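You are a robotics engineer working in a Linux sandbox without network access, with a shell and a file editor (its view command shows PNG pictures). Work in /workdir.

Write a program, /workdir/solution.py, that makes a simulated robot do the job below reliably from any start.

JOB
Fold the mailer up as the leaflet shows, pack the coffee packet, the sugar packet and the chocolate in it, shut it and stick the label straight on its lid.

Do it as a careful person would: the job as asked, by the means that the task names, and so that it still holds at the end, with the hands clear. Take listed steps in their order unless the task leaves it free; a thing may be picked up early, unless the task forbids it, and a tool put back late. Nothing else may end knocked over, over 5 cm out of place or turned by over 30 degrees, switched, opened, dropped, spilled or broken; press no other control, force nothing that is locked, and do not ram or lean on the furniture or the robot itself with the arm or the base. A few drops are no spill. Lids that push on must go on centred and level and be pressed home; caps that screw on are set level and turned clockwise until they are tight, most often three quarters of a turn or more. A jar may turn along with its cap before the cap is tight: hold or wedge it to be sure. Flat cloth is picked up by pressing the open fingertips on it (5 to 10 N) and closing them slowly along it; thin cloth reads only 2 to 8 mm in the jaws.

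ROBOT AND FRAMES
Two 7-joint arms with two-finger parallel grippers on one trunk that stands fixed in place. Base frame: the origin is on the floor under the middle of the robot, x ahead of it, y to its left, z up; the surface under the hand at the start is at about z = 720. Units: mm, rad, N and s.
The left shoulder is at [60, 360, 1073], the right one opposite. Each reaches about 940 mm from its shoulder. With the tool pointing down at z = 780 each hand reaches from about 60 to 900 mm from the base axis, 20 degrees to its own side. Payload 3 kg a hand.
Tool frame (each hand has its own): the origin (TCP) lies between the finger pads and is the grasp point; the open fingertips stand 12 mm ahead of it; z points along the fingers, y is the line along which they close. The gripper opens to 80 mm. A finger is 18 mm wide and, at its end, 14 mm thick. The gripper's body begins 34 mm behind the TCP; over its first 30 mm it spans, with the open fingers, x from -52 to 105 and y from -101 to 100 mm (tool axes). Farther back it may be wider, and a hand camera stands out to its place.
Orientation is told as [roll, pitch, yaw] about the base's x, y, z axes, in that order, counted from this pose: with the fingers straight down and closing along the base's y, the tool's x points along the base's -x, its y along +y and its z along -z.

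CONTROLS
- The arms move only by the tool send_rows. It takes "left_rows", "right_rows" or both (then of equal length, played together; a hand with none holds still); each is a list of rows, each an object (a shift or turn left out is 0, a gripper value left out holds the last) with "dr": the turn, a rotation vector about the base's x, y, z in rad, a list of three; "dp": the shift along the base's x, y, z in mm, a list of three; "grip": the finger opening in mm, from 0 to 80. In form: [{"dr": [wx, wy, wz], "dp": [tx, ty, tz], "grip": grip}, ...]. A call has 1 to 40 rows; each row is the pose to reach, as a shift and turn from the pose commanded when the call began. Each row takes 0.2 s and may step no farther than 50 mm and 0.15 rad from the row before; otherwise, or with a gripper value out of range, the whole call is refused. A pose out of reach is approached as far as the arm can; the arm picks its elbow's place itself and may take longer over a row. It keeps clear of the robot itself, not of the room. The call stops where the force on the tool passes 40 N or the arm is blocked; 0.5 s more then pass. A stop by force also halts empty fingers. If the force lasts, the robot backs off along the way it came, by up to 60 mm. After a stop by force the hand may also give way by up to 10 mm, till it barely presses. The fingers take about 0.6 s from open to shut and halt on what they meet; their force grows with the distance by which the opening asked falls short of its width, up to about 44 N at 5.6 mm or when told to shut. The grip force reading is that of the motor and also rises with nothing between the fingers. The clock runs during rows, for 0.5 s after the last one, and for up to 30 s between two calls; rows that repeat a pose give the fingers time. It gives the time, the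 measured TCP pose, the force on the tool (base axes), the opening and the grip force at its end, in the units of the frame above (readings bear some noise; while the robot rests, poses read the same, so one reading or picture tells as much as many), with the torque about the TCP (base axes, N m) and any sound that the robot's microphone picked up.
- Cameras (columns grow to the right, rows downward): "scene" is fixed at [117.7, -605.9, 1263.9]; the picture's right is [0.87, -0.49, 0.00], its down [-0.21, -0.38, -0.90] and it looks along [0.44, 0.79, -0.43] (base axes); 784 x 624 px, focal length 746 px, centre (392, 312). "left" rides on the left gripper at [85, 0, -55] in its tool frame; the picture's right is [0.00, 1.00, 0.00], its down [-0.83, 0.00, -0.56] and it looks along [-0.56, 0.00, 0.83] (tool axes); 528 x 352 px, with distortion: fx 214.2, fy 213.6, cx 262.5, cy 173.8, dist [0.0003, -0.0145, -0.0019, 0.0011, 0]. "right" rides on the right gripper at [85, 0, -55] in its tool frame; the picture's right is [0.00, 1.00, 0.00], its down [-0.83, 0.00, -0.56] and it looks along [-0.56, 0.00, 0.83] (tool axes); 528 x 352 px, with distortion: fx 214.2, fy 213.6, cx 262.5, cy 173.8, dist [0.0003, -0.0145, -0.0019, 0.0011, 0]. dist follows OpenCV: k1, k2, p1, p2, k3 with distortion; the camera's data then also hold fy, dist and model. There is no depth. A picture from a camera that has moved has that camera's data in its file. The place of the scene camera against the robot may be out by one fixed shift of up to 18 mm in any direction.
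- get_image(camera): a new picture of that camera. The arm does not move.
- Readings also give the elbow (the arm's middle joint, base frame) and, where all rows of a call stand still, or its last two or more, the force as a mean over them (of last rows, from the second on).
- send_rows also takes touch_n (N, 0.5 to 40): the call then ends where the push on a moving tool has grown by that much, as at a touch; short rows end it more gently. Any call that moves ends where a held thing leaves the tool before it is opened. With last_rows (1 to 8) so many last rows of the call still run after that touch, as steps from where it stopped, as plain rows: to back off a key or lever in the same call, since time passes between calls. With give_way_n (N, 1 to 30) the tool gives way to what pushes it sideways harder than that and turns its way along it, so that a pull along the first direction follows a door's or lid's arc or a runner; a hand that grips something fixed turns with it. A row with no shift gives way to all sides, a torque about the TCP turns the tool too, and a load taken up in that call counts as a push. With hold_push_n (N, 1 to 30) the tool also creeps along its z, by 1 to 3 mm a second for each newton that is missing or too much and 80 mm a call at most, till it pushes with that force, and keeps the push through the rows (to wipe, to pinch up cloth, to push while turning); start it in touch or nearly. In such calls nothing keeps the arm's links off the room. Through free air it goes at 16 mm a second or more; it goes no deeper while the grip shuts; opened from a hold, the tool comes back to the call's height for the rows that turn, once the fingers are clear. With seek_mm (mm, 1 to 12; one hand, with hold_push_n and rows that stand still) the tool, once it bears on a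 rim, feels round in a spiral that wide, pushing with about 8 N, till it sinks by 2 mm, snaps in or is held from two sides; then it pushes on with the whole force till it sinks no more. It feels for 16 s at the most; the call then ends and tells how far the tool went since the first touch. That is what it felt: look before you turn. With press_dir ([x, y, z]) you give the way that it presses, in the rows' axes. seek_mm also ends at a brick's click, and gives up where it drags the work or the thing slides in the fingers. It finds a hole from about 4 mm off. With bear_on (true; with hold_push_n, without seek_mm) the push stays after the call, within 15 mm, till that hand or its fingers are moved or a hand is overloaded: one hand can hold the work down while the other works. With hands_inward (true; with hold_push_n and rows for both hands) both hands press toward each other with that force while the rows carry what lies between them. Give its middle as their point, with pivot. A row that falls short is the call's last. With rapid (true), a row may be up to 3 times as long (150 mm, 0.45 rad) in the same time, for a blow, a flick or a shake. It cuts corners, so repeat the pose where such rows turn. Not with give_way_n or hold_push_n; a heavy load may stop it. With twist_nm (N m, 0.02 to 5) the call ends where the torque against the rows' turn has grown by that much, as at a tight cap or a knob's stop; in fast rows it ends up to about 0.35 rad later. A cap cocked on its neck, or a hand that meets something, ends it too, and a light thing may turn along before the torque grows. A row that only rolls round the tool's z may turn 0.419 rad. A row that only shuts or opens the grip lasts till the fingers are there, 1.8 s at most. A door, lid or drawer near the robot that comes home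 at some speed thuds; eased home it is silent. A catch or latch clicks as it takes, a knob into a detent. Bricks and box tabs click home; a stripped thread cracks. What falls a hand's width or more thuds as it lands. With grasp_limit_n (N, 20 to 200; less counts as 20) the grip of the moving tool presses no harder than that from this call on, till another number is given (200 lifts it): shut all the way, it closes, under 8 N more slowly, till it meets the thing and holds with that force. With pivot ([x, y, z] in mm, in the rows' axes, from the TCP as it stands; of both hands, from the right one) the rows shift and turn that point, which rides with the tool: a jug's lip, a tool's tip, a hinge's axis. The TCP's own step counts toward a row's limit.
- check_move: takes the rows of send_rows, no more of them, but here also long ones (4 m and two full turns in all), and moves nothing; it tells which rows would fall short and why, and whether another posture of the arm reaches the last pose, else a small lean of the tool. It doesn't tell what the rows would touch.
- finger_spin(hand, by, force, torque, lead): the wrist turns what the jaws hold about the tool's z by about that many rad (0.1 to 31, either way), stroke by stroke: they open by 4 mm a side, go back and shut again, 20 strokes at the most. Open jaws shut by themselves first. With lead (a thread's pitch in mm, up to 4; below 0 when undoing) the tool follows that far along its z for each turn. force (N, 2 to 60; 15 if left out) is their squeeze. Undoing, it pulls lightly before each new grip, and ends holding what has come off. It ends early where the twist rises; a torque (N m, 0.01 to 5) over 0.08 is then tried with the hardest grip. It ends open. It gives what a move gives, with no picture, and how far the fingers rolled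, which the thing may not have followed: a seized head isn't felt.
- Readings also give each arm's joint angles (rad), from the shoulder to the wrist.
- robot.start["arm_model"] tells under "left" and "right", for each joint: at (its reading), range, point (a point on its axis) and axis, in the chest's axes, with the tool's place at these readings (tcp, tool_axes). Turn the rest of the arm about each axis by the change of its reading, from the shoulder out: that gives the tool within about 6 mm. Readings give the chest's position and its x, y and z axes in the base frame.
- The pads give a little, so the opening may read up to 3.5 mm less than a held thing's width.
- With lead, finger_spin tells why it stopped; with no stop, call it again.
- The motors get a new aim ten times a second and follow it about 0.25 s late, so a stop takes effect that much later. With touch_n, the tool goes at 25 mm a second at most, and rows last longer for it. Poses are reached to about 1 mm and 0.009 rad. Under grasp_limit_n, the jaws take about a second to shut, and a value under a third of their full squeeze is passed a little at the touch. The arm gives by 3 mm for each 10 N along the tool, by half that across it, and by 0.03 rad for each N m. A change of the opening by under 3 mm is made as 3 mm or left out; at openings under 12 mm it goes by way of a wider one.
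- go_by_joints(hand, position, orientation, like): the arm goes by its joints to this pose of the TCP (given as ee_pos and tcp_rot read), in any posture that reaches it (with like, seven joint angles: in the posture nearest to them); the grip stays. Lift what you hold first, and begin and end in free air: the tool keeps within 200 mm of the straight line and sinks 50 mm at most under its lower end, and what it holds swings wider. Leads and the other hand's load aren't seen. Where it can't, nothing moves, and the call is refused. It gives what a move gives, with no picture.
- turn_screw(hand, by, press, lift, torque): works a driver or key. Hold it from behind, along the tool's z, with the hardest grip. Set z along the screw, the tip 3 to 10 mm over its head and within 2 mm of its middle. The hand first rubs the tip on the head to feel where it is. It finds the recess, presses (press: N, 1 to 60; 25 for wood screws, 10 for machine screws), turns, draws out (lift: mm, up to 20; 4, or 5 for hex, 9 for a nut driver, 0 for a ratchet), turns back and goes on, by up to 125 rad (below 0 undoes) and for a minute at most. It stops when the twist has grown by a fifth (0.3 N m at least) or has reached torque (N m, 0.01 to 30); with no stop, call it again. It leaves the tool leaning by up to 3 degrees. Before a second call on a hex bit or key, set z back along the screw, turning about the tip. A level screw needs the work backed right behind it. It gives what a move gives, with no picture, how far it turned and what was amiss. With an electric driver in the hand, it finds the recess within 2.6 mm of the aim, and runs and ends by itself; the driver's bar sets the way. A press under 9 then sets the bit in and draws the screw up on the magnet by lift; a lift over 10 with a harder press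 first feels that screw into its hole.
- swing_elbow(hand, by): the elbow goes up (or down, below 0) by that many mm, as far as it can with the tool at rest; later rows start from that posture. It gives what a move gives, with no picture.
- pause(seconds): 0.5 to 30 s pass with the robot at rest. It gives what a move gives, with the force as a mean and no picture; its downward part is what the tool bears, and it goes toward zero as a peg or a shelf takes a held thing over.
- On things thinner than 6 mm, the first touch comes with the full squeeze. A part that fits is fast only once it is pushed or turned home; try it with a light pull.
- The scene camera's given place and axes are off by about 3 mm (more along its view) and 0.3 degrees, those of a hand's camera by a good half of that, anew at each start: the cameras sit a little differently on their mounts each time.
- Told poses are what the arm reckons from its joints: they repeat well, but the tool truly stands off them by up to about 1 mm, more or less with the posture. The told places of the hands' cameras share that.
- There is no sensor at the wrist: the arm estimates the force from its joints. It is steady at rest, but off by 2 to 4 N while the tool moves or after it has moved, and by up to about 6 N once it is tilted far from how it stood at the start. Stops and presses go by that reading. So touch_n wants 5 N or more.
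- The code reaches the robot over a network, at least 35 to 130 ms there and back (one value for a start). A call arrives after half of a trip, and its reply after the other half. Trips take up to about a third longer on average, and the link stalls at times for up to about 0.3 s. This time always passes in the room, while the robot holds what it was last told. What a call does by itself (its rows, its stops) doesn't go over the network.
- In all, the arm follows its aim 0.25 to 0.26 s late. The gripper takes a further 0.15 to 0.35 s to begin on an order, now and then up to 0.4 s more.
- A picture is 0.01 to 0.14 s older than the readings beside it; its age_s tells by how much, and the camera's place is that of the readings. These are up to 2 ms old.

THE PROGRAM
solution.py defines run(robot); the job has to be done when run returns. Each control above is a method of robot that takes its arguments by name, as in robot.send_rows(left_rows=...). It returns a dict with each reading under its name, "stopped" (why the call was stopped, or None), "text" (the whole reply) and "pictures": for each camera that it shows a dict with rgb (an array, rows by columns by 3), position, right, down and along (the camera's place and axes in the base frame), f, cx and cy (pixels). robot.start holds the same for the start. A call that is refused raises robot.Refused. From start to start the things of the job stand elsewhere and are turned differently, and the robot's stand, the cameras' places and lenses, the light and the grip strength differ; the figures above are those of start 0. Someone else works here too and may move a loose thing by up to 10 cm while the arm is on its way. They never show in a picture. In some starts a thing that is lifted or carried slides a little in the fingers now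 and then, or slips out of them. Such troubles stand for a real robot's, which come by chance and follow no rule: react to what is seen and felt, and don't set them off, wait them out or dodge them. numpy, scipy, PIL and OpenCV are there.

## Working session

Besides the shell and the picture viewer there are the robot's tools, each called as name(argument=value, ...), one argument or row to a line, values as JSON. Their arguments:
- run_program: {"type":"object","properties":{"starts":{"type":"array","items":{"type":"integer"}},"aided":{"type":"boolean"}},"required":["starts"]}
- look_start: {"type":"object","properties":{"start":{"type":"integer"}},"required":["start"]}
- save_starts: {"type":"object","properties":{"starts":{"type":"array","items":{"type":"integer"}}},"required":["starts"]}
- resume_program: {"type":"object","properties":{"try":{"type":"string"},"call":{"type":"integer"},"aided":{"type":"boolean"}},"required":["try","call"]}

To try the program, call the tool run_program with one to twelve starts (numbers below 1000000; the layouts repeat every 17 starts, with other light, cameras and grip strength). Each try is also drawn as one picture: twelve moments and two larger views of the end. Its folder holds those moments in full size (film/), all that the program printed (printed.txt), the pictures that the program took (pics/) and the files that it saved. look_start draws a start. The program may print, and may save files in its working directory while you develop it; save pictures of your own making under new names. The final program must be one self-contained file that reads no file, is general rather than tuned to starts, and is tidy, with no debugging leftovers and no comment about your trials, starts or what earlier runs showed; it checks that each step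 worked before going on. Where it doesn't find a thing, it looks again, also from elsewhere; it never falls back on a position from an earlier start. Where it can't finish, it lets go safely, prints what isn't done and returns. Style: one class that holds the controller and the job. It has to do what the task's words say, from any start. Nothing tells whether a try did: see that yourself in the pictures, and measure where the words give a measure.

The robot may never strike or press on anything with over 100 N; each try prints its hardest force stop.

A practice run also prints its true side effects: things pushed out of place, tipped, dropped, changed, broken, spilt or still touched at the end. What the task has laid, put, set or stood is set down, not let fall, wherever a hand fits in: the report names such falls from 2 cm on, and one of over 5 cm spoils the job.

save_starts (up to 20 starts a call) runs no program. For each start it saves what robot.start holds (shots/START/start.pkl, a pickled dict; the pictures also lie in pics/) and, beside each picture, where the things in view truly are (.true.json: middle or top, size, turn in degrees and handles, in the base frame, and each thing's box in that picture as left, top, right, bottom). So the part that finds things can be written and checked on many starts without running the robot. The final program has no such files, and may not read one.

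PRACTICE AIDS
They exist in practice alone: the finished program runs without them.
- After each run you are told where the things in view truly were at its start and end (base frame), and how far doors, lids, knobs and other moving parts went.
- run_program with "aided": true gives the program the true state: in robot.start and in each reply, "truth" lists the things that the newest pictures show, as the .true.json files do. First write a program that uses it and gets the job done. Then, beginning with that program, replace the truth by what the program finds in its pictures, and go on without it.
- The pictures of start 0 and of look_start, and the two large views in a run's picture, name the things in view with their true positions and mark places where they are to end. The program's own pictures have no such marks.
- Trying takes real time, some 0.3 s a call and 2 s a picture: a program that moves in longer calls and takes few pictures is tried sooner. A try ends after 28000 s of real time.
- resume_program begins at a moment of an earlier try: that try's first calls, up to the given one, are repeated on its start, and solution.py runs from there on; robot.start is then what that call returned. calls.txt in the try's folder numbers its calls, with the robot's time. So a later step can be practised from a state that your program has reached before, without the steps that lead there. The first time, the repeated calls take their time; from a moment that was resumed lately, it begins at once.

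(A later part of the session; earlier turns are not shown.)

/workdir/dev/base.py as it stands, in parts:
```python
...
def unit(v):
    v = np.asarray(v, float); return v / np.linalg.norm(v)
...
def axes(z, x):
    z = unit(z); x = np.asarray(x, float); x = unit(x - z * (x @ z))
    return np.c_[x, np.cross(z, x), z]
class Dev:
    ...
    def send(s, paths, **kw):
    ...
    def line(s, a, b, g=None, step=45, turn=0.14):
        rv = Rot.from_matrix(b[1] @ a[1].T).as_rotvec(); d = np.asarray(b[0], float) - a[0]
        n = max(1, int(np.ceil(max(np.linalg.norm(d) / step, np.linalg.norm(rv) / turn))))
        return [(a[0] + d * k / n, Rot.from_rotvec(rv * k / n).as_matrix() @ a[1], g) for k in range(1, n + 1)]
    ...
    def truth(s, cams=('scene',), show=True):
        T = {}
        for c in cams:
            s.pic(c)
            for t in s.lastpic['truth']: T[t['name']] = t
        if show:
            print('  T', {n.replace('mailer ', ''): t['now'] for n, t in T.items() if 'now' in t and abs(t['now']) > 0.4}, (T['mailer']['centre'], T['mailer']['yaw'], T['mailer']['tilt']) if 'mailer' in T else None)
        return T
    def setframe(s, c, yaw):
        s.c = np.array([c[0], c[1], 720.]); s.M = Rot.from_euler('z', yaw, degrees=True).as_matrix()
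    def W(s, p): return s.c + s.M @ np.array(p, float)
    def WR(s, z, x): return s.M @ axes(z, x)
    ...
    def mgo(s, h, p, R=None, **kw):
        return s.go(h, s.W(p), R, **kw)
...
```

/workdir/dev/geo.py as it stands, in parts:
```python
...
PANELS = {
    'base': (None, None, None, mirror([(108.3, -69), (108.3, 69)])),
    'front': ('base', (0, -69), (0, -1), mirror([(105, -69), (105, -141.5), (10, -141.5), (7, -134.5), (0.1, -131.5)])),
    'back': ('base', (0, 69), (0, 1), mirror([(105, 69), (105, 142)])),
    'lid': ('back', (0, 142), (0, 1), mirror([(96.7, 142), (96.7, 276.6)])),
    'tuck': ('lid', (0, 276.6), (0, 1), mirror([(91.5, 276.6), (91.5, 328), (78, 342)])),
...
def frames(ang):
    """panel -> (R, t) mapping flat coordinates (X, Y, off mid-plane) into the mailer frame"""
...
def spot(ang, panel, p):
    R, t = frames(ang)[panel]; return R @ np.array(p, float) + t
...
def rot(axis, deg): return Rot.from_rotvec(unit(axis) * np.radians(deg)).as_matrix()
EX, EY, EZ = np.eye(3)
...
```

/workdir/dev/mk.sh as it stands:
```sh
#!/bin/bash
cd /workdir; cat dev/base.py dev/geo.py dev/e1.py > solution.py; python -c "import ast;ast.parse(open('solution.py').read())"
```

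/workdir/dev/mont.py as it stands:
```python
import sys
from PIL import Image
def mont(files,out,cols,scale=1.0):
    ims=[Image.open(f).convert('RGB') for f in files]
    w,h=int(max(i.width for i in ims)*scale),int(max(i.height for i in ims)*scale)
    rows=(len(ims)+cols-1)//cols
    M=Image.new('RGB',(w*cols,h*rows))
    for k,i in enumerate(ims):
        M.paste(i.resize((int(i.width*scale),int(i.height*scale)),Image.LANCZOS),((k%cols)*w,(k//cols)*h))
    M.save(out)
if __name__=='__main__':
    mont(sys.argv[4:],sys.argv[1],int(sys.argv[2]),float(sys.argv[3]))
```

resume_program(
  try="024_start7",
  call=50,
  aided=true,
)

```text
start 7: the program ran to its end; ended at 134 s after 15 calls; force stops 0; side effects: parcel is still touched; picture: runs/026_start7/film.png
truly, at the start (base frame, mm): mailer middle [485.0, -36.0, 721.0], turned -91.0 degrees; coffee packet middle [521.0, 327.0, 738.0], turned -94.0 degrees; mailer inside top [489.0, -36.0, 723.0], turned -91.0 degrees; sugar packet middle [608.0, 315.0, 737.0], turned -99.0 degrees; chocolate middle [695.0, 304.0, 736.0], turned -95.0 degrees; label middle [667.0, -465.0, 795.0], turned -89.0 degrees; order board middle [615.0, 315.0, 735.0], turned -97.0 degrees; mailer right outer wall middle [482.0, -181.0, 721.0], turned to 0.0 degrees (shut 90.0, open 0.0); mailer left inner wall middle [490.0, 188.0, 721.0], turned to 0.0 degrees (shut 90.0, open 0.0); mailer right wall top middle [481.0, -221.0, 721.0], turned to 0.0 degrees (shut 90.0, open 0.0); mailer right back ear middle [587.0, -175.0, 721.0], turned to 0.0 degrees (shut 90.0, open 0.0); mailer left wall top middle [490.0, 149.0, 721.0], turned to 0.0 degrees (shut 90.0, open 0.0); mailer right inner wall middle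 [480.0, -260.0, 721.0], turned to 0.0 degrees (shut 90.0, open 0.0); mailer right front ear middle [378.0, -170.0, 721.0], turned to -0.0 degrees (shut 90.0, open 0.0); mailer back wall middle [591.0, -38.0, 721.0], turned to -0.0 degrees (shut 90.0, open 0.0); mailer left outer wall middle [489.0, 109.0, 721.0], turned to 0.0 degrees (shut 90.0, open 0.0)
truly, at the end (base frame, mm): mailer middle [430.0, -43.0, 721.0], turned -93.0 degrees; mailer inside top [434.0, -43.0, 723.0], turned -93.0 degrees; sugar packet middle [608.0, 316.0, 737.0], turned -99.0 degrees; chocolate middle [695.0, 304.0, 736.0], turned -95.0 degrees; label middle [667.0, -465.0, 795.0], turned -89.0 degrees; mailer back wall middle [520.0, -48.0, 751.0], turned to 53.7 degrees (shut 90.0, open 0.0); mailer front wall middle [325.0, -37.0, 722.0], turned to 1.2 degrees (shut 90.0, open 0.0); mailer left inner wall middle [442.0, 181.0, 722.0], turned to 0.0 degrees (shut 90.0, open 0.0); mailer left outer wall middle [437.0, 102.0, 721.0], turned to -0.0 degrees (shut 90.0, open 0.0); mailer left wall top middle [440.0, 142.0, 722.0], turned to 0.1 degrees (shut 90.0, open 0.0); mailer right outer wall middle [422.0, -188.0, 722.0], turned to 0.3 degrees (shut 90.0, open 0.0); mailer left back ear middle [527.0, 89.0, 750.0], turned to 0.0 degrees (shut 90.0, open 0.0); mailer right back ear middle [512.0, -184.0, 750.0], turned to 0.1 degrees (shut 90.0, open 0.0); mailer left front ear middle [333.0, 99.0, 722.0], turned to 0.0 degrees (shut 90.0, open 0.0); mailer right front ear middle [318.0, -173.0, 723.0], turned to 1.2 degrees (shut 90.0, open 0.0); mailer left lid wing middle [579.0, 72.0, 842.0], turned to 24.7 degrees (shut 90.0, open 0.0)
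truly, parts that move: mailer right outer wall turns from 90 (shut) to 0 (open) degrees: 0 at the start, 0 to 0.3 on the way, 0.3 at the end; mailer left inner wall turns from 90 (shut) to 0 (open) degrees: 0 at the start, 0 to 0 on the way, 0 at the end; mailer right wall top turns from 90 (shut) to 0 (open) degrees: 0 at the start, 0 to 0 on the way, 0 at the end; mailer right back ear turns from 90 (shut) to 0 (open) degrees: 0 at the start, 0 to 0.1 on the way, 0.1 at the end; mailer left wall top turns from 90 (shut) to 0 (open) degrees: 0 at the start, 0 to 0.1 on the way, 0.1 at the end; mailer right inner wall turns from 90 (shut) to 0 (open) degrees: 0 at the start, 0 to 0 on the way, 0 at the end; mailer right front ear turns from 90 (shut) to 0 (open) degrees: -0 at the start, -0 to 1.2 on the way, 1.2 at the end; mailer back wall turns from 90 (shut) to 0 (open) degrees: -0 at the start, -0 to 110.5 on the way, 53.7 at the end
start {'left lid wing': 45.5, 'back wall': 110.5, 'lid': 5.8} [-3.   3.2  1.4]
1 {'left lid wing': 45.5, 'back wall': 110.4, 'lid': 5.8} [-3.3  3.1  1.2]
5 {'left lid wing': 45.6, 'back wall': 110.4, 'lid': 5.8} [-3.3  3.   1.2]
30 {'left lid wing': 45.6, 'back wall': 110.4, 'lid': 5.8} [-3.4  3.1  1.2]
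30 {'left lid wing': 45.7, 'back wall': 110.4, 'lid': 5.8} [-3.5  3.1  1.2]
a {'left lid wing': 33.0, 'back wall': 94.8, 'lid': 4.0} [-1.   2.6  2.1]
b {'back wall': 53.7, 'left lid wing': 24.7} [-2.   1.6  2.5]
5 {'back wall': 53.7, 'left lid wing': 24.7} [-2.   1.6  2.5]
```

```bash
cd /workdir; cat > dev/e1.py <<'E'
def run(robot):
    d = Dev(robot)
    d.setframe([425,-36],-90)
    def ang(tag):
        T=d.truth(('scene',),False); print(tag,d.last['time'],{n[7:]:t['now'] for n,t in T.items() if 'now' in t and abs(t['now'])>2})
    p0,R0_=d.cmd['left']
    c=d.W([0,69,1.5]); ax=d.M@EX
    def arc(a,b):
        d.send({'left':[(c+rot(ax,t)@(p0-c),R0_,None) for t in np.linspace(a,b,int(abs(a-b)/10)+1)]})
    for hold in (0,0,0,0,30,0,120,0,300):
        while hold>0: d.last=robot.pause(seconds=30); hold-=30
        ang('up')
        arc(0,-90); ang('   rest'); arc(-90,0)
E
dev/mk.sh
```

```text
(no output)
```

resume_program(
  try="024_start7",
  call=50,
  aided=true,
)

```text
start 7: the program ran to its end; ended at 552 s after 51 calls; force stops 18, the hardest at 158 N; side effects: none; picture: runs/027_start7/film.png
truly, at the start (base frame, mm): mailer middle [485.0, -36.0, 721.0], turned -91.0 degrees; coffee packet middle [521.0, 327.0, 738.0], turned -94.0 degrees; mailer inside top [489.0, -36.0, 723.0], turned -91.0 degrees; sugar packet middle [608.0, 315.0, 737.0], turned -99.0 degrees; chocolate middle [695.0, 304.0, 736.0], turned -95.0 degrees; label middle [667.0, -465.0, 795.0], turned -89.0 degrees; order board middle [615.0, 315.0, 735.0], turned -97.0 degrees; mailer right outer wall middle [482.0, -181.0, 721.0], turned to 0.0 degrees (shut 90.0, open 0.0); mailer left inner wall middle [490.0, 188.0, 721.0], turned to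 0.0 degrees (shut 90.0, open 0.0); mailer right wall top middle [481.0, -221.0, 721.0], turned to 0.0 degrees (shut 90.0, open 0.0); mailer right back ear middle [587.0, -175.0, 721.0], turned to 0.0 degrees (shut 90.0, open 0.0); mailer left wall top middle [490.0, 149.0, 721.0], turned to 0.0 degrees (shut 90.0, open 0.0); mailer right inner wall middle [480.0, -260.0, 721.0], turned to 0.0 degrees (shut 90.0, open 0.0); mailer right front ear middle [378.0, -170.0, 721.0], turned to -0.0 degrees (shut 90.0, open 0.0); mailer back wall middle [591.0, -38.0, 721.0], turned to -0.0 degrees (shut 90.0, open 0.0); mailer left outer wall middle [489.0, 109.0, 721.0], turned to 0.0 degrees (shut 90.0, open 0.0)
truly, at the end (base frame, mm): mailer middle [417.0, -92.0, 722.0], turned -83.0 degrees; coffee packet middle [521.0, 327.0, 738.0], turned -94.0 degrees; mailer inside top [421.0, -92.0, 723.0], turned -83.0 degrees; sugar packet middle [608.0, 315.0, 737.0], turned -99.0 degrees; chocolate middle [695.0, 304.0, 736.0], turned -95.0 degrees; label middle [667.0, -465.0, 795.0], turned -89.0 degrees; mailer left lid wing middle [587.0, 54.0, 799.0], turned to 15.9 degrees (shut 90.0, open 0.0); mailer back wall middle [516.0, -79.0, 740.0], turned to 30.7 degrees (shut 90.0, open 0.0); mailer left outer wall middle [398.0, 52.0, 722.0], turned to 0.0 degrees (shut 90.0, open 0.0); mailer left back ear middle [498.0, 56.0, 739.0], turned to 0.0 degrees (shut 90.0, open 0.0); mailer front wall middle [312.0, -105.0, 722.0], turned to 0.4 degrees (shut 90.0, open 0.0); mailer left wall top middle [393.0, 91.0, 722.0], turned to 0.1 degrees (shut 90.0, open 0.0); mailer left front ear middle [296.0, 30.0, 722.0], turned to -0.0 degrees (shut 90.0, open 0.0); mailer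 lid middle [606.0, -68.0, 791.0], turned to -1.6 degrees (shut 90.0, open 0.0); mailer left inner wall middle [388.0, 130.0, 722.0], turned to 0.0 degrees (shut 90.0, open 0.0); mailer tuck flap middle [693.0, -57.0, 840.0], turned to -0.0 degrees (shut 90.0, open 0.0)
truly, parts that move: mailer right outer wall turns from 90 (shut) to 0 (open) degrees: 0 at the start, 0 to 0.3 on the way, 0.1 at the end; mailer left inner wall turns from 90 (shut) to 0 (open) degrees: 0 at the start, 0 to 0 on the way, 0 at the end; mailer right wall top turns from 90 (shut) to 0 (open) degrees: 0 at the start, 0 to 0 on the way, 0 at the end; mailer right back ear turns from 90 (shut) to 0 (open) degrees: 0 at the start, 0 to 0.1 on the way, 0.1 at the end; mailer left wall top turns from 90 (shut) to 0 (open) degrees: 0 at the start, 0 to 0.1 on the way, 0.1 at the end; mailer right inner wall turns from 90 (shut) to 0 (open) degrees: 0 at the start, 0 to 0 on the way, 0 at the end; mailer right front ear turns from 90 (shut) to 0 (open) degrees: -0 at the start, -0 to 1.2 on the way, 1.2 at the end; mailer back wall turns from 90 (shut) to 0 (open) degrees: -0 at the start, -0 to 110.5 on the way, 30.7 at the end
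ssed its limit at 158 N (the r
   rest 59.9 {'left lid wing': 23.3, 'back wall': 45.3}
STOP stopped in row 2 (left hand): the force on the tool passed its limit at 90 N (the rea
up 60.9 {'left lid wing': 21.7, 'back wall': 45.2}
STOP stopped in row 13 (left hand): the force on the tool passed its limit at 142 N (the r
   rest 64.1 {'left lid wing': 21.7, 'back wall': 36.2}
STOP stopped in row 2 (left hand): the force on the tool passed its limit at 40 N (the rea
up 65.0 {'left lid wing': 21.7, 'back wall': 36.2}
STOP stopped in row 13 (left hand): the force on the tool passed its limit at 156 N (the r
   rest 68.3 {'back wall': 44.6, 'left lid wing': 21.7}
STOP stopped in row 2 (left hand): the force on the tool passed its limit at 54 N (the rea
up 69.2 {'back wall': 44.5, 'left lid wing': 21.7}
STOP stopped in row 13 (left hand): the force on the tool passed its limit at 146 N (the r
   rest 72.5 {'back wall': 44.7, 'left lid wing': 21.7}
STOP stopped in row 2 (left hand): the force on the tool passed its limit at 47 N (the rea
up 104.0 {'back wall': 44.7, 'left lid wing': 21.7}
STOP stopped in row 13 (left hand): the force on the tool passed its limit at 138 N (the r
   rest 107.2 {'back wall': 44.9, 'left lid wing': 21.7}
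STOP stopped in row 2 (left hand): the force on the tool passed its limit at 44 N (the rea
up 108.2 {'back wall': 44.9, 'left lid wing': 21.7}
STOP stopped in row 13 (left hand): the force on the tool passed its limit at 148 N (the r
   rest 111.3 {'left lid wing': 12.5, 'back wall': 32.4}
STOP stopped in row 2 (left hand): the force on the tool passed its limit at 51 N (the rea
up 234.5 {'left lid wing': 12.2, 'back wall': 32.2}
STOP stopped in row 13 (left hand): the force on the tool passed its limit at 124 N (the r
   rest 237.7 {'left lid wing': 15.9, 'back wall': 30.0}
STOP stopped in row 2 (left hand): the force on the tool passed its limit at 58 N (the rea
up 238.6 {'left lid wing': 15.9, 'back wall': 30.0}
STOP stopped in row 13 (left hand): the force on the tool passed its limit at 130 N (the r
   rest 241.8 {'left lid wing': 15.9, 'back wall': 30.3}
STOP stopped in row 2 (left hand): the force on the tool passed its limit at 55 N (the rea
up 548.4 {'left lid wing': 15.9, 'back wall': 30.3}
STOP stopped in row 13 (left hand): the force on the tool passed its limit at 125 N (the r
   rest 551.6 {'left lid wing': 15.9, 'back wall': 30.6}
STOP stopped in row 2 (left hand): the force on the tool passed its limit at 48 N (the rea
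```

```bash
cd /workdir; sed -i 's/(c+rot(ax,t)@(p0-c),R0_,None)/(c+rot(ax,t)@(p0-c),rot(ax,t)@R0_,None)/; s/arc(0,-90); ang(.   rest.); arc(-90,0)/arc(0,-85); ang("   rest"); arc(-85,0)/' dev/e1.py; dev/mk.sh; tail -8 dev/e1.py
```

```text
    p0,R0_=d.cmd['left']
    c=d.W([0,69,1.5]); ax=d.M@EX
    def arc(a,b):
        d.send({'left':[(c+rot(ax,t)@(p0-c),rot(ax,t)@R0_,None) for t in np.linspace(a,b,int(abs(a-b)/10)+1)]})
    for hold in (0,0,0,0,30,0,120,0,300):
        while hold>0: d.last=robot.pause(seconds=30); hold-=30
        ang('up')
        arc(0,-85); ang("   rest"); arc(-85,0)
```

resume_program(
  try="024_start7",
  call=50,
  aided=true,
)

```text
start 7: the program ran to its end; ended at 588 s after 51 calls; force stops 0; side effects: parcel is still touched; parcel left dust is still touched; picture: runs/028_start7/film.png
truly, at the start (base frame, mm): mailer middle [485.0, -36.0, 721.0], turned -91.0 degrees; coffee packet middle [521.0, 327.0, 738.0], turned -94.0 degrees; mailer inside top [489.0, -36.0, 723.0], turned -91.0 degrees; sugar packet middle [608.0, 315.0, 737.0], turned -99.0 degrees; chocolate middle [695.0, 304.0, 736.0], turned -95.0 degrees; label middle [667.0, -465.0, 795.0], turned -89.0 degrees; order board middle [615.0, 315.0, 735.0], turned -97.0 degrees; mailer right outer wall middle [482.0, -181.0, 721.0], turned to 0.0 degrees (shut 90.0, open 0.0); mailer left inner wall middle [490.0, 188.0, 721.0], turned to 0.0 degrees (shut 90.0, open 0.0); mailer right wall top middle [481.0, -221.0, 721.0], turned to 0.0 degrees (shut 90.0, open 0.0); mailer right back ear middle [587.0, -175.0, 721.0], turned to 0.0 degrees (shut 90.0, open 0.0); mailer left wall top middle [490.0, 149.0, 721.0], turned to 0.0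 degrees (shut 90.0, open 0.0); mailer right inner wall middle [480.0, -260.0, 721.0], turned to 0.0 degrees (shut 90.0, open 0.0); mailer right front ear middle [378.0, -170.0, 721.0], turned to -0.0 degrees (shut 90.0, open 0.0); mailer back wall middle [591.0, -38.0, 721.0], turned to -0.0 degrees (shut 90.0, open 0.0); mailer left outer wall middle [489.0, 109.0, 721.0], turned to 0.0 degrees (shut 90.0, open 0.0)
truly, at the end (base frame, mm): mailer middle [430.0, -42.0, 721.0], turned -93.0 degrees; coffee packet middle [521.0, 327.0, 738.0], turned -94.0 degrees; mailer inside top [434.0, -43.0, 723.0], turned -93.0 degrees; sugar packet middle [608.0, 315.0, 737.0], turned -99.0 degrees; chocolate middle [695.0, 304.0, 736.0], turned -95.0 degrees; label middle [667.0, -465.0, 795.0], turned -89.0 degrees; mailer left lid wing middle [427.0, 76.0, 841.0], turned to 41.0 degrees (shut 90.0, open 0.0); mailer back wall middle [483.0, -45.0, 755.0], turned to 114.4 degrees (shut 90.0, open 0.0); mailer front wall middle [324.0, -37.0, 722.0], turned to 1.0 degrees (shut 90.0, open 0.0); mailer lid middle [438.0, -43.0, 848.0], turned to 2.9 degrees (shut 90.0, open 0.0); mailer left back ear middle [491.0, 91.0, 754.0], turned to 0.0 degrees (shut 90.0, open 0.0); mailer left outer wall middle [437.0, 102.0, 721.0], turned to -0.0 degrees (shut 90.0, open 0.0); mailer left wall top middle [439.0, 142.0, 722.0], turned to 0.1 degrees (shut 90.0, open 0.0); mailer left inner wall middle [441.0, 181.0, 722.0], turned to -0.0 degrees (shut 90.0, open 0.0); mailer right outer wall middle [422.0, -187.0, 722.0], turned to 0.2 degrees (shut 90.0, open 0.0); mailer right back ear middle [477.0, -181.0, 754.0], turned to 0.1 degrees (shut 90.0, open 0.0)
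truly, parts that move: mailer right outer wall turns from 90 (shut) to 0 (open) degrees: 0 at the start, 0 to 0.3 on the way, 0.2 at the end; mailer left inner wall turns from 90 (shut) to 0 (open) degrees: 0 at the start, 0 to 0 on the way, -0 at the end; mailer right wall top turns from 90 (shut) to 0 (open) degrees: 0 at the start, 0 to 0 on the way, 0 at the end; mailer right back ear turns from 90 (shut) to 0 (open) degrees: 0 at the start, 0 to 0.1 on the way, 0.1 at the end; mailer left wall top turns from 90 (shut) to 0 (open) degrees: 0 at the start, 0 to 0.1 on the way, 0.1 at the end; mailer right inner wall turns from 90 (shut) to 0 (open) degrees: 0 at the start, 0 to 0 on the way, 0 at the end; mailer right front ear turns from 90 (shut) to 0 (open) degrees: -0 at the start, -0 to 1.2 on the way, 1.1 at the end; mailer back wall turns from 90 (shut) to 0 (open) degrees: -0 at the start, -0 to 114.4 on the way, 114.4 at the end
up 57.3 {'left lid wing': 45.5, 'back wall': 110.5, 'lid': 5.8}
   rest 61.3 {'left lid wing': 21.8, 'back wall': 45.3}
up 65.3 {'left lid wing': 45.3, 'back wall': 112.3, 'lid': 2.9}
   rest 69.3 {'left lid wing': 22.6, 'back wall': 49.2}
up 73.3 {'left lid wing': 44.5, 'back wall': 112.6, 'lid': 3.0}
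   rest 77.4 {'left lid wing': 22.9, 'back wall': 51.7}
up 81.4 {'left lid wing': 43.8, 'back wall': 113.3, 'lid': 2.8}
   rest 85.4 {'left lid wing': 23.0, 'back wall': 53.6}
up 120.0 {'left lid wing': 43.3, 'back wall': 113.2, 'lid': 2.8}
   rest 124.2 {'left lid wing': 23.0, 'back wall': 58.4}
up 128.2 {'left lid wing': 41.7, 'back wall': 113.7, 'lid': 3.0}
   rest 132.2 {'left lid wing': 23.0, 'back wall': 58.4}
up 258.4 {'left lid wing': 41.6, 'back wall': 113.7, 'lid': 3.4}
   rest 262.5 {'left lid wing': 23.0, 'back wall': 58.7}
up 266.5 {'left lid wing': 41.4, 'back wall': 114.2, 'lid': 2.4}
   rest 270.6 {'left lid wing': 23.0, 'back wall': 58.8}
up 580.2 {'left lid wing': 40.8, 'back wall': 113.7, 'lid': 3.7}
   rest 584.2 {'left lid wing': 23.0, 'back wall': 58.9}
```

```bash
cd /workdir; python -c "import matplotlib; print(matplotlib.__version__)"; cat > dev/clr.py <<'E'
# clearance model of a hand against the mailer panels (mailer frame)
def _box(x, y, z, st=5):
    g = [np.linspace(a, b, max(2, int((b - a) / st) + 1)) for a, b in (x, y, z)]
    P = np.stack(np.meshgrid(*g, indexing='ij'), -1); m = np.ones(P.shape[:3], bool); m[1:-1, 1:-1, 1:-1] = False
    return P[m]
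def _cyl(r, z, st=8):
    a = np.arange(0, 2 * np.pi, st / r); zz = np.arange(z[0], z[1] + 1, st)
    return np.array([(r * np.cos(t), r * np.sin(t), h) for t in a for h in zz])
HANDPARTS = {'body': _box((-32, 32), (-102, 102), (-100, -34)), 'block': _box((-55, -32), (-20, 20), (-82, -46)),
             'cam': np.r_[_box((75, 116), (-17, 17), (-82, -48)), _box((32, 75), (-8, 8), (-80, -60))],
             'link': np.r_[_cyl(44, (-160, -100)), _cyl(56, (-265, -160))]}
def fingers(w):
    P = _box((-8.8, 8.8), (0, 14), (-34, 12.2), 2.5); P[:, 1] *= 1 + np.clip(-P[:, 2] - 8, 0, 26) / 26 * 0.85
    P[:, 1] += w / 2
    return {'f+': P, 'f-': P * [1, -1, 1]}
def polydist(Q, poly):
    poly = np.array(poly, float); a = poly; b = np.roll(poly, -1, 0); e = b - a
    d = Q[:, None, :2] - a; t = np.clip((d * e).sum(-1) / np.maximum((e * e).sum(-1), 1e-9), 0, 1)
    d2 = ((d - t[..., None] * e) ** 2).sum(-1).min(1)
    y = Q[:, 1:2]; cr = ((a[:, 1] > y) != (b[:, 1] > y)) & (Q[:, :1] < a[:, 0] + e[:, 0] * (y - a[:, 1]) / np.where(e[:, 1] == 0, 1e-9, e[:, 1]))
    d2[cr.sum(1) % 2 == 1] = 0
    return np.sqrt(d2 + Q[:, 2] ** 2) - 1.5
def handpts(p, R, w): return {k: P @ R.T + p for k, P in {**HANDPARTS, **fingers(w)}.items()}
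def clear(p, R, w, ang, lim=8, T=None):
    F = frames(ang); out = []
    for k, P in handpts(np.array(p, float), R, w).items():
        if P[:, 2].min() < lim: out.append((k, 'table', round(P[:, 2].min(), 1)))
        if T is not None: P = (P - T[1]) @ T[0]
        for n, (Q, t) in F.items():
            L = (P - t) @ Q; L = L[np.abs(L[:, 2]) < lim + 1.5]
            if len(L):
                m = polydist(L, PANELS[n][3]).min()
                if m < lim: out.append((k, n, round(m, 1)))
    return ' '.join('%s/%s:%g' % o for o in out)
def handgap(a, b):
    from scipy.spatial import cKDTree
    A = np.concatenate(list(handpts(*a).values())); B = np.concatenate(list(handpts(*b).values()))
    return cKDTree(A).query(B)[0].min()
def draw(ang, hands=(), views=((-60, 25), (-90, 0), (0, 0), (-90, 89)), T=None, c=(0, 30, 90), sc=0.75, size=400):
    ims = []
    for az, el in views:
        az, el = np.radians([az, el]); v = np.array([np.cos(az) * np.cos(el), np.sin(az) * np.cos(el), np.sin(el)])
        r = np.array([-np.sin(az), np.cos(az), 0]); u = np.cross(v, r)
        P = []; C = []
        for i, (n, (Q, t)) in enumerate(frames(ang).items()):
            poly = np.array(PANELS[n][3], float); lo, hi = poly.min(0), poly.max(0)
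            G = np.stack(np.meshgrid(np.arange(lo[0], hi[0] + 1, 1.), np.arange(lo[1], hi[1] + 1, 1.), [0.]), -1).reshape(-1, 3)
            m = np.zeros((int(hi[1] - lo[1]) + 3, int(hi[0] - lo[0]) + 3), np.uint8); pl = np.round(poly - lo).astype(np.int32)
            cv2.fillPoly(m, [pl], 1); cv2.polylines(m, [pl], True, 2, 2)
            k = m[np.round(G[:, 1] - lo[1]).astype(int), np.round(G[:, 0] - lo[0]).astype(int)]; G = G[k > 0] @ Q.T + t; k = k[k > 0]
            if T is not None: G = G @ T[0].T + T[1]
            base = np.array([(120, 170, 210), (110, 200, 140), (220, 170, 120)][1 if 'ear' in n else 2 if n[:3] in ('out', 'top', 'inn') else 0]) * (0.65 + 0.35 * abs(Q[:, 2] @ unit([.3, -.5, .8])))
            P.append(G); C.append(np.where(k[:, None] == 2, base * 0.4, base))
        for j, h in enumerate(hands):
            for k, G in handpts(np.array(h[0], float), h[1], h[2]).items():
                G = np.concatenate([G + o for o in np.eye(3) * 1.0]); P.append(G); C.append(np.tile((40, 40, 200) if k[0] == 'f' else (0, 0, 0) if k == 'cam' else [(130, 130, 130), (170, 120, 170)][j], (len(G), 1)))
        P = np.concatenate(P) - c; C = np.concatenate(C); o = np.argsort(P @ v)
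        im = np.full((size, size, 3), 255, np.uint8); x = (size / 2 + sc * P[o] @ r).astype(int); y = (size / 2 - sc * P[o] @ u).astype(int)
        ok = (x >= 0) & (x < size) & (y >= 0) & (y < size); im[y[ok], x[ok]] = C[o][ok]
        if el == 0: cv2.line(im, (0, int(size / 2 + sc * c[2])), (size, int(size / 2 + sc * c[2])), (0, 0, 0))
        ims.append(im)
    return np.hstack(ims)
E
cat > dev/lib.py <<'E'
for _f in ('base','geo','clr'): exec(open('/workdir/dev/%s.py'%_f).read())
E
cat > dev/t3.py <<'E'
exec(open('/workdir/dev/lib.py').read())
ang={'back':150,'lid':10,'wingL':30}
H=[([225,40,15],axes([0,0,-1],[1,0,0]),0),(spot(ang,'lid',[-60,200,-14]),axes([0.3,0,-1],[-1,0,0]),0)]
for h in H: print(clear(*h,ang))
cv2.imwrite('/workdir/view/a.png',draw(ang,H))
E
python dev/t3.py
```

```text
f+/table:2.8 f+/innerR:-0.2 f-/table:2.8 f-/innerR:-0.2
body/tuck:2.5 f+/lid:-0.9 f-/lid:-1.4Traceback (most recent call last):
  File "<string>", line 1, in <module>
    import matplotlib; print(matplotlib.__version__)
    ^^^^^^^^^^^^^^^^^
ModuleNotFoundError: No module named 'matplotlib'
```

View /workdir/view/a.png

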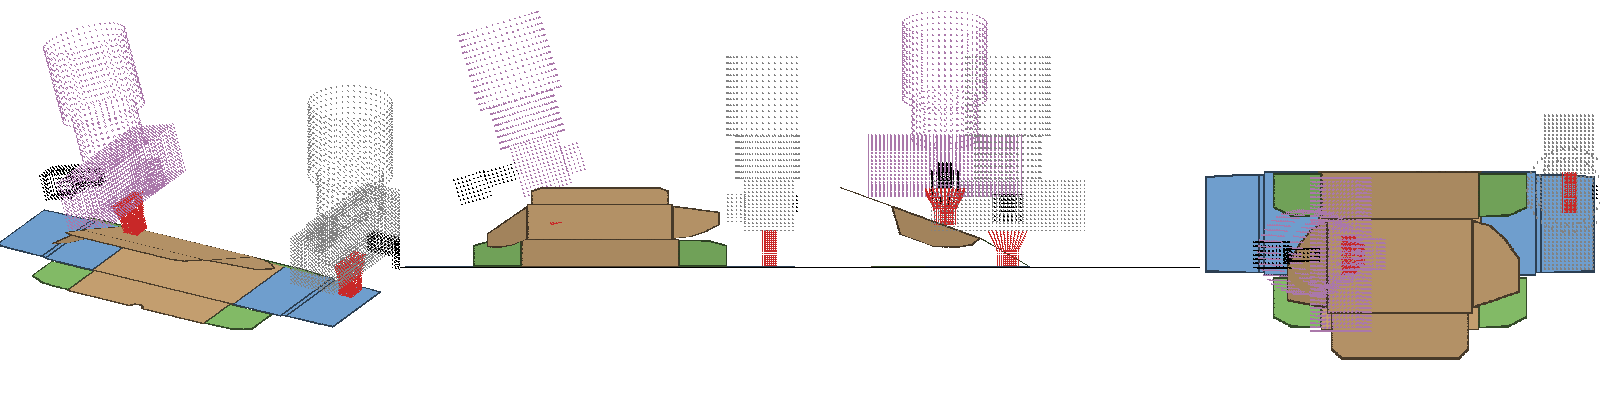

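```bash
cd /workdir; sed -i 's#dev/geo.py dev/e1.py#dev/geo.py dev/clr.py dev/e1.py#' dev/mk.sh; cat > dev/e1.py <<'E'
def run(robot):
    d = Dev(robot)
    d.setframe([430,-43],-93)
    def ang(tag):
        T=d.truth(('scene','left'),False); print(tag,d.last['time'],{n[7:]:t['now'] for n,t in T.items() if 'now' in t and abs(t['now'])>2}, d.M.T@np.array(d.last['left_contact_force']))
    p0,R0_=d.cmd['left']
    c=d.W([0,69,1.5]); ax=d.M@EX
    def arc(a,b):
        d.send({'left':[(c+rot(ax,t)@(p0-c),rot(ax,t)@R0_,None) for t in np.linspace(a,b,int(abs(a-b)/10)+1)]})
    arc(0,-85)
    d.mgo('right',[5,-10,90]); d.mgo('right',[225,30,90],d.WR([0,0,-1],[1,0,0]),g=0); d.mgo('right',[225,30,26]); d.mgo('right',[225,30,10],step=2,touch_n=10)
    d.send({'right':[(*d.cmd['right'],None)]*5},hold_push_n=20,bear_on=True,press_dir=[0,0,-1])
    arc(-85,0); ang('up')
    R1=d.WR([0.6,0,-.8],[-1,0,0])
    def pose(th):
        k=np.clip((th-115)/30,0,1)
        R=Rot.from_rotvec(Rot.from_matrix(R1@R0_.T).as_rotvec()*k).as_matrix()@R0_
        tip=spot({'back':th,'lid':5},'lid',[-120+60*k,220-50*k,-12+6*k]); return d.W(tip)-R@[0,0,12],R,None
    for a,b in ((115,130),(130,145),(145,155),(155,165),(165,172),(172,177)):
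        d.send({'left':[pose(t) for t in np.linspace(a,b,6)]},touch_n=15); ang(b)
        if d.last['stopped']: break
    d.last=robot.pause(seconds=30); ang('held')
    d.send({'left':[pose(t) for t in np.linspace(b,115,12)]}); arc(0,-70); ang('rest')
E
dev/mk.sh
```

```text
(no output)
```

resume_program(
  try="024_start7",
  call=50,
  aided=true,
)

```text
start 7: the program ran to its end; ended at 126 s after 34 calls; force stops 0; side effects: parcel left dust is still touched; parcel right inner is still touched; picture: runs/029_start7/film.png
truly, at the start (base frame, mm): mailer middle [485.0, -36.0, 721.0], turned -91.0 degrees; coffee packet middle [521.0, 327.0, 738.0], turned -94.0 degrees; mailer inside top [489.0, -36.0, 723.0], turned -91.0 degrees; sugar packet middle [608.0, 315.0, 737.0], turned -99.0 degrees; chocolate middle [695.0, 304.0, 736.0], turned -95.0 degrees; label middle [667.0, -465.0, 795.0], turned -89.0 degrees; order board middle [615.0, 315.0, 735.0], turned -97.0 degrees; mailer right outer wall middle [482.0, -181.0, 721.0], turned to 0.0 degrees (shut 90.0, open 0.0); mailer left inner wall middle [490.0, 188.0, 721.0], turned to 0.0 degrees (shut 90.0, open 0.0); mailer right wall top middle [481.0, -221.0, 721.0], turned to 0.0 degrees (shut 90.0, open 0.0); mailer right back ear middle [587.0, -175.0, 721.0], turned to 0.0 degrees (shut 90.0, open 0.0); mailer left wall top middle [490.0, 149.0, 721.0], turned to 0.0 degrees (shut 90.0, open 0.0); mailer right inner wall middle [480.0, -260.0, 721.0], turned to 0.0 degrees (shut 90.0, open 0.0); mailer right front ear middle [378.0, -170.0, 721.0], turned to -0.0 degrees (shut 90.0, open 0.0); mailer back wall middle [591.0, -38.0, 721.0], turned to -0.0 degrees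 (shut 90.0, open 0.0); mailer left outer wall middle [489.0, 109.0, 721.0], turned to 0.0 degrees (shut 90.0, open 0.0)
truly, at the end (base frame, mm): mailer middle [429.0, -43.0, 722.0], turned -93.0 degrees; coffee packet middle [521.0, 327.0, 738.0], turned -94.0 degrees; mailer inside top [433.0, -43.0, 723.0], turned -93.0 degrees; label middle [667.0, -465.0, 795.0], turned -89.0 degrees; mailer right inner wall middle [418.0, -267.0, 721.0], turned to 0.2 degrees (shut 90.0, open 0.0); mailer right wall top middle [420.0, -228.0, 721.0], turned to -0.1 degrees (shut 90.0, open 0.0); mailer left lid wing middle [617.0, 63.0, 809.0], turned to 46.5 degrees (shut 90.0, open 0.0); mailer right outer wall middle [422.0, -188.0, 722.0], turned to -0.0 degrees (shut 90.0, open 0.0); mailer right back ear middle [521.0, -184.0, 739.0], turned to 0.1 degrees (shut 90.0, open 0.0); mailer left back ear middle [536.0, 88.0, 739.0], turned to -0.4 degrees (shut 90.0, open 0.0); mailer lid middle [620.0, -53.0, 791.0], turned to -1.7 degrees (shut 90.0, open 0.0); mailer right front ear middle [318.0, -174.0, 723.0], turned to 1.2 degrees (shut 90.0, open 0.0); mailer back wall middle [530.0, -48.0, 740.0], turned to 30.4 degrees (shut 90.0, open 0.0); mailer tuck flap middle [708.0, -58.0, 839.0], turned to -0.0 degrees (shut 90.0, open 0.0); mailer left outer wall middle [437.0, 102.0, 722.0], turned to -0.0 degrees (shut 90.0, open 0.0); mailer right lid wing middle [615.0, -178.0, 791.0], turned to 0.0 degrees (shut 90.0, open 0.0)
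truly, parts that move: mailer right outer wall turns from 90 (shut) to 0 (open) degrees: 0 at the start, 0 to 0.3 on the way, -0 at the end; mailer left inner wall turns from 90 (shut) to 0 (open) degrees: 0 at the start, 0 to 0 on the way, -0 at the end; mailer right wall top turns from 90 (shut) to 0 (open) degrees: 0 at the start, -0.1 to 0.1 on the way, -0.1 at the end; mailer right back ear turns from 90 (shut) to 0 (open) degrees: 0 at the start, 0 to 0.1 on the way, 0.1 at the end; mailer left wall top turns from 90 (shut) to 0 (open) degrees: 0 at the start, 0 to 0.1 on the way, 0.1 at the end; mailer right inner wall turns from 90 (shut) to 0 (open) degrees: 0 at the start, 0 to 0.2 on the way, 0.2 at the end; mailer right front ear turns from 90 (shut) to 0 (open) degrees: -0 at the start, -0 to 1.2 on the way, 1.2 at the end; mailer back wall turns from 90 (shut) to 0 (open) degrees: -0 at the start, -0 to 110.5 on the way, 30.4 at the end
up 73.2 {'left lid wing': 31.2, 'lid': 5.5} [-1.1  2.2 -0.1]
130 77.2 {'left lid wing': 48.4} [-1.7  1.6  0.4]
145 80.0 {'back wall': 47.0} [-2.6  1.1  0.2]
155 81.9 {'back wall': 47.0} [-0.8  1.6  0. ]
165 83.8 {'back wall': 47.0} [-3.1  0.6  1.5]
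172 85.7 {'back wall': 47.0} [-2.2 -0.   2.6]
177 87.6 {'back wall': 47.0} [-0.9  1.6  2.6]
held 118.3 {'back wall': 47.0} [-0.7  2.   2.3]
rest 125.9 {'left lid wing': 46.5, 'back wall': 30.3} [-2.3  0.3  2.1]
```

```bash
cd /workdir; ls runs/029_start7/pics | head -40; python dev/mont.py view/a.png 3 0.6 $(ls runs/029_start7/pics/*scene.png | head -3)
```

```text
072_scene.json
072_scene.png
073_left.json
073_left.png
075_scene.json
075_scene.png
076_left.json
076_left.png
078_scene.json
078_scene.png
079_left.json
079_left.png
081_scene.json
081_scene.png
082_left.json
082_left.png
084_scene.json
084_scene.png
085_left.json
085_left.png
087_scene.json
087_scene.png
088_left.json
088_left.png
090_scene.json
090_scene.png
091_left.json
091_left.png
094_scene.json
094_scene.png
095_left.json
095_left.png
099_scene.json
099_scene.png
100_left.json
100_left.png
```

View /workdir/view/a.png

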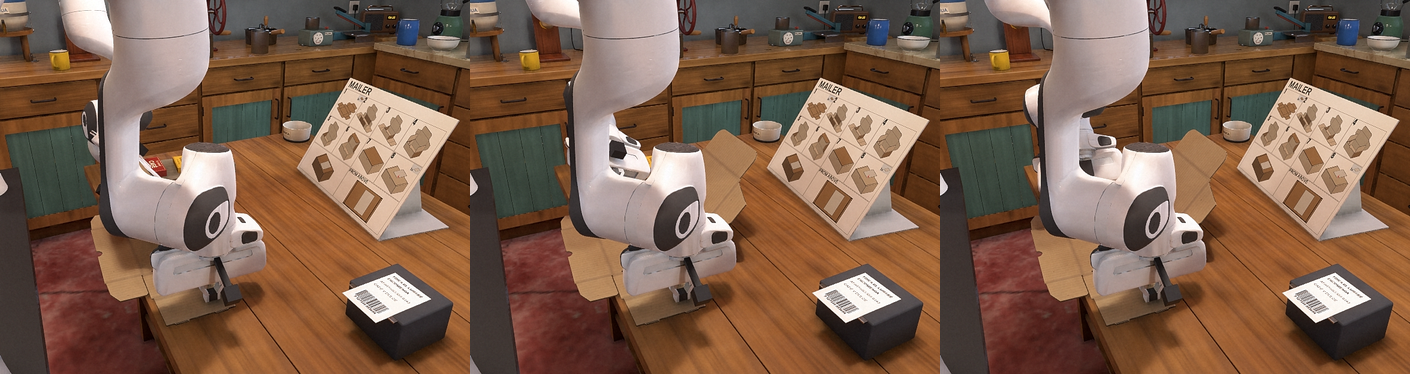

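```bash
cd /workdir; cat > dev/e1.py <<'E'
def run(robot):
    d = Dev(robot)
    d.setframe([430,-43],-93)
    def ang(tag):
        T=d.truth(('scene','right'),False); print(tag,d.last['time'],{n[7:]:t['now'] for n,t in T.items() if 'now' in t and abs(t['now'])>2}, d.M.T@np.array(d.last['left_contact_force']))
    def under(th,p,X=-128,Y=220,w=12):
        a={'back':th,'lid':8,'wingL':w}
        c=spot(a,'wingL' if X<-97 else 'lid',[X,Y,-1.5]); Q=frames(a)['lid'][0]; P=np.radians(p)
        R=Q@axes([np.cos(P),0,-np.sin(P)],[0,0,1])
        return d.W(c-R@[9,0,12]),d.M@R,0
    d.send({'left':[under(t,10) for t in np.linspace(50,80,6)]})
    d.send({'left':[under(80,p) for p in np.linspace(10,-45,8)]})
    d.send({'left':[under(80,-45,X,Y) for X,Y in zip(np.linspace(-128,-70,6),np.linspace(220,160,6))]}); ang('in')
    a=80
    for b in (120,140,155,165,172,177):
        d.send({'left':[under(t,-45,-70,160) for t in np.linspace(a,b,6)]},touch_n=15); ang(b); a=b
        if d.last['stopped']: break
    d.last=robot.pause(seconds=30); ang('held')
    d.send({'left':[under(t,-45,-70,160) for t in np.linspace(b,65,16)]}); ang('rest')
E
dev/mk.sh; sed -n 50,75p runs/029_start7/calls.txt
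```

```text
50 57.3 s send_rows
51 61.3 s send_rows
52 62.3 s send_rows
53 65.2 s send_rows
54 66.2 s send_rows
55 67.7 s send_rows
56 69.2 s send_rows
57 73.2 s send_rows
58 73.2 s get_image
59 73.3 s get_image
60 77.2 s send_rows
61 77.3 s get_image
62 77.3 s get_image
63 80.0 s send_rows
64 80.1 s get_image
65 80.1 s get_image
66 81.9 s send_rows
67 82.0 s get_image
68 82.0 s get_image
69 83.8 s send_rows
70 83.8 s get_image
71 83.9 s get_image
72 85.7 s send_rows
73 85.7 s get_image
74 85.8 s get_image
75 87.6 s send_rows
```

resume_program(
  try="029_start7",
  call=56,
  aided=true,
)

```text
start 7: the program ran to its end; ended at 112 s after 14 calls; force stops 1, the hardest at 56 N; side effects: parcel lid is still touched; parcel right inner is still touched; picture: runs/030_start7/film.png
truly, at the start (base frame, mm): mailer middle [485.0, -36.0, 721.0], turned -91.0 degrees; coffee packet middle [521.0, 327.0, 738.0], turned -94.0 degrees; mailer inside top [489.0, -36.0, 723.0], turned -91.0 degrees; sugar packet middle [608.0, 315.0, 737.0], turned -99.0 degrees; chocolate middle [695.0, 304.0, 736.0], turned -95.0 degrees; label middle [667.0, -465.0, 795.0], turned -89.0 degrees; order board middle [615.0, 315.0, 735.0], turned -97.0 degrees; mailer right outer wall middle [482.0, -181.0, 721.0], turned to 0.0 degrees (shut 90.0, open 0.0); mailer left inner wall middle [490.0, 188.0, 721.0], turned to 0.0 degrees (shut 90.0, open 0.0); mailer right wall top middle [481.0, -221.0, 721.0], turned to 0.0 degrees (shut 90.0, open 0.0); mailer right back ear middle [587.0, -175.0, 721.0], turned to 0.0 degrees (shut 90.0, open 0.0); mailer left wall top middle [490.0, 149.0, 721.0], turned to 0.0 degrees (shut 90.0, open 0.0); mailer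 right inner wall middle [480.0, -260.0, 721.0], turned to 0.0 degrees (shut 90.0, open 0.0); mailer right front ear middle [378.0, -170.0, 721.0], turned to -0.0 degrees (shut 90.0, open 0.0); mailer back wall middle [591.0, -38.0, 721.0], turned to -0.0 degrees (shut 90.0, open 0.0); mailer left outer wall middle [489.0, 109.0, 721.0], turned to 0.0 degrees (shut 90.0, open 0.0)
truly, at the end (base frame, mm): mailer middle [414.0, -44.0, 722.0], turned -89.0 degrees; coffee packet middle [521.0, 327.0, 738.0], turned -94.0 degrees; mailer inside top [418.0, -44.0, 723.0], turned -89.0 degrees; label middle [667.0, -465.0, 795.0], turned -89.0 degrees; mailer right inner wall middle [416.0, -268.0, 722.0], turned to 0.1 degrees (shut 90.0, open 0.0); mailer right wall top middle [416.0, -229.0, 722.0], turned to -0.1 degrees (shut 90.0, open 0.0); mailer left lid wing middle [519.0, 80.0, 858.0], turned to 22.2 degrees (shut 90.0, open 0.0); mailer lid middle [530.0, -43.0, 854.0], turned to 1.8 degrees (shut 90.0, open 0.0); mailer right outer wall middle [416.0, -189.0, 722.0], turned to 0.0 degrees (shut 90.0, open 0.0); mailer back wall middle [496.0, -43.0, 756.0], turned to 69.7 degrees (shut 90.0, open 0.0); mailer left back ear middle [494.0, 93.0, 755.0], turned to 0.0 degrees (shut 90.0, open 0.0); mailer tuck flap middle [561.0, -42.0, 949.0], turned to -0.0 degrees (shut 90.0, open 0.0); mailer right front ear middle [311.0, -181.0, 723.0], turned to 1.2 degrees (shut 90.0, open 0.0); mailer right lid wing middle [531.0, -167.0, 855.0], turned to 0.0 degrees (shut 90.0, open 0.0); mailer left outer wall middle [412.0, 101.0, 721.0], turned to 0.0 degrees (shut 90.0, open 0.0); mailer front wall middle [309.0, -45.0, 722.0], turned to 1.1 degrees (shut 90.0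, open 0.0)
truly, parts that move: mailer right outer wall turns from 90 (shut) to 0 (open) degrees: 0 at the start, 0 to 0.4 on the way, 0 at the end; mailer left inner wall turns from 90 (shut) to 0 (open) degrees: 0 at the start, 0 to 0 on the way, 0 at the end; mailer right wall top turns from 90 (shut) to 0 (open) degrees: 0 at the start, -0.2 to 0.1 on the way, -0.1 at the end; mailer right back ear turns from 90 (shut) to 0 (open) degrees: 0 at the start, 0 to 0.1 on the way, 0.1 at the end; mailer left wall top turns from 90 (shut) to 0 (open) degrees: 0 at the start, 0 to 0.1 on the way, 0.1 at the end; mailer right inner wall turns from 90 (shut) to 0 (open) degrees: 0 at the start, 0 to 0.2 on the way, 0.1 at the end; mailer right front ear turns from 90 (shut) to 0 (open) degrees: -0 at the start, -0 to 1.2 on the way, 1.2 at the end; mailer back wall turns from 90 (shut) to 0 (open) degrees: -0 at the start, -0 to 110.5 on the way, 69.7 at the end
in 75.1 {'left lid wing': 22.3, 'lid': 2.6, 'back wall': 81.1} [-11.5  -5.9  32.7]
120 76.7 {'left lid wing': 22.3, 'lid': 2.6, 'back wall': 84.7} [0.2 3.7 0.4]
held 107.4 {'left lid wing': 22.3, 'lid': 2.6, 'back wall': 84.5} [-0.3  3.7  0.7]
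STOP stopped in row 19 (left hand): the force on the tool passed its limit at 56 N (the re
rest 111.8 {'left lid wing': 22.2, 'back wall': 69.8} [-2.   4.5  1.9]
```

```bash
cd /workdir; sed -i 's/np.linspace(220,160,6)/np.linspace(220,205,6)/; s/-70,160/-70,205/g' dev/e1.py; dev/mk.sh; cat > dev/t3.py <<'E'
exec(open('/workdir/dev/lib.py').read())
def under(th,p,X=-128,Y=220,w=12):
    a={'back':th,'lid':8,'wingL':w}
    c=spot(a,'wingL' if X<-97 else 'lid',[X,Y,-1.5]); Q=frames(a)['lid'][0]; P=np.radians(p)
    R=Q@axes([np.cos(P),0,-np.sin(P)],[0,0,1])
    return c-R@[9,0,12],R,0,a
for t in (65,80,120,155,170,177): print(t,clear(*under(t,-45,-70,205)))
E
python dev/t3.py
```

```text
65 body/table:-1.7 cam/wingL:6.8 f+/lid:-0 f-/lid:-0
80 cam/wingL:6.8 f+/lid:0 f-/lid:-0
120 cam/wingL:6.8 f+/lid:-0 f-/lid:-0
155 cam/wingL:6.8 f+/lid:-0 f-/lid:-0
170 cam/table:-15.9 cam/fearL:0.3 cam/wingL:6.8 cam/outerL:-0.8 cam/topL:-0.1 cam/innerL:-0.5 f+/lid:-0 f-/lid:-0
177 cam/table:-33.3 cam/fearL:-0.6 cam/wingL:6.8 cam/outerL:-1.4 cam/topL:0.3 cam/innerL:-0.9 f+/table:1.3 f+/base:-1.4 f+/front:0.7 f+/lid:0 f-/table:0.1 f-/base:-1.3 f-/front:-1.1 f-/lid:-0
```

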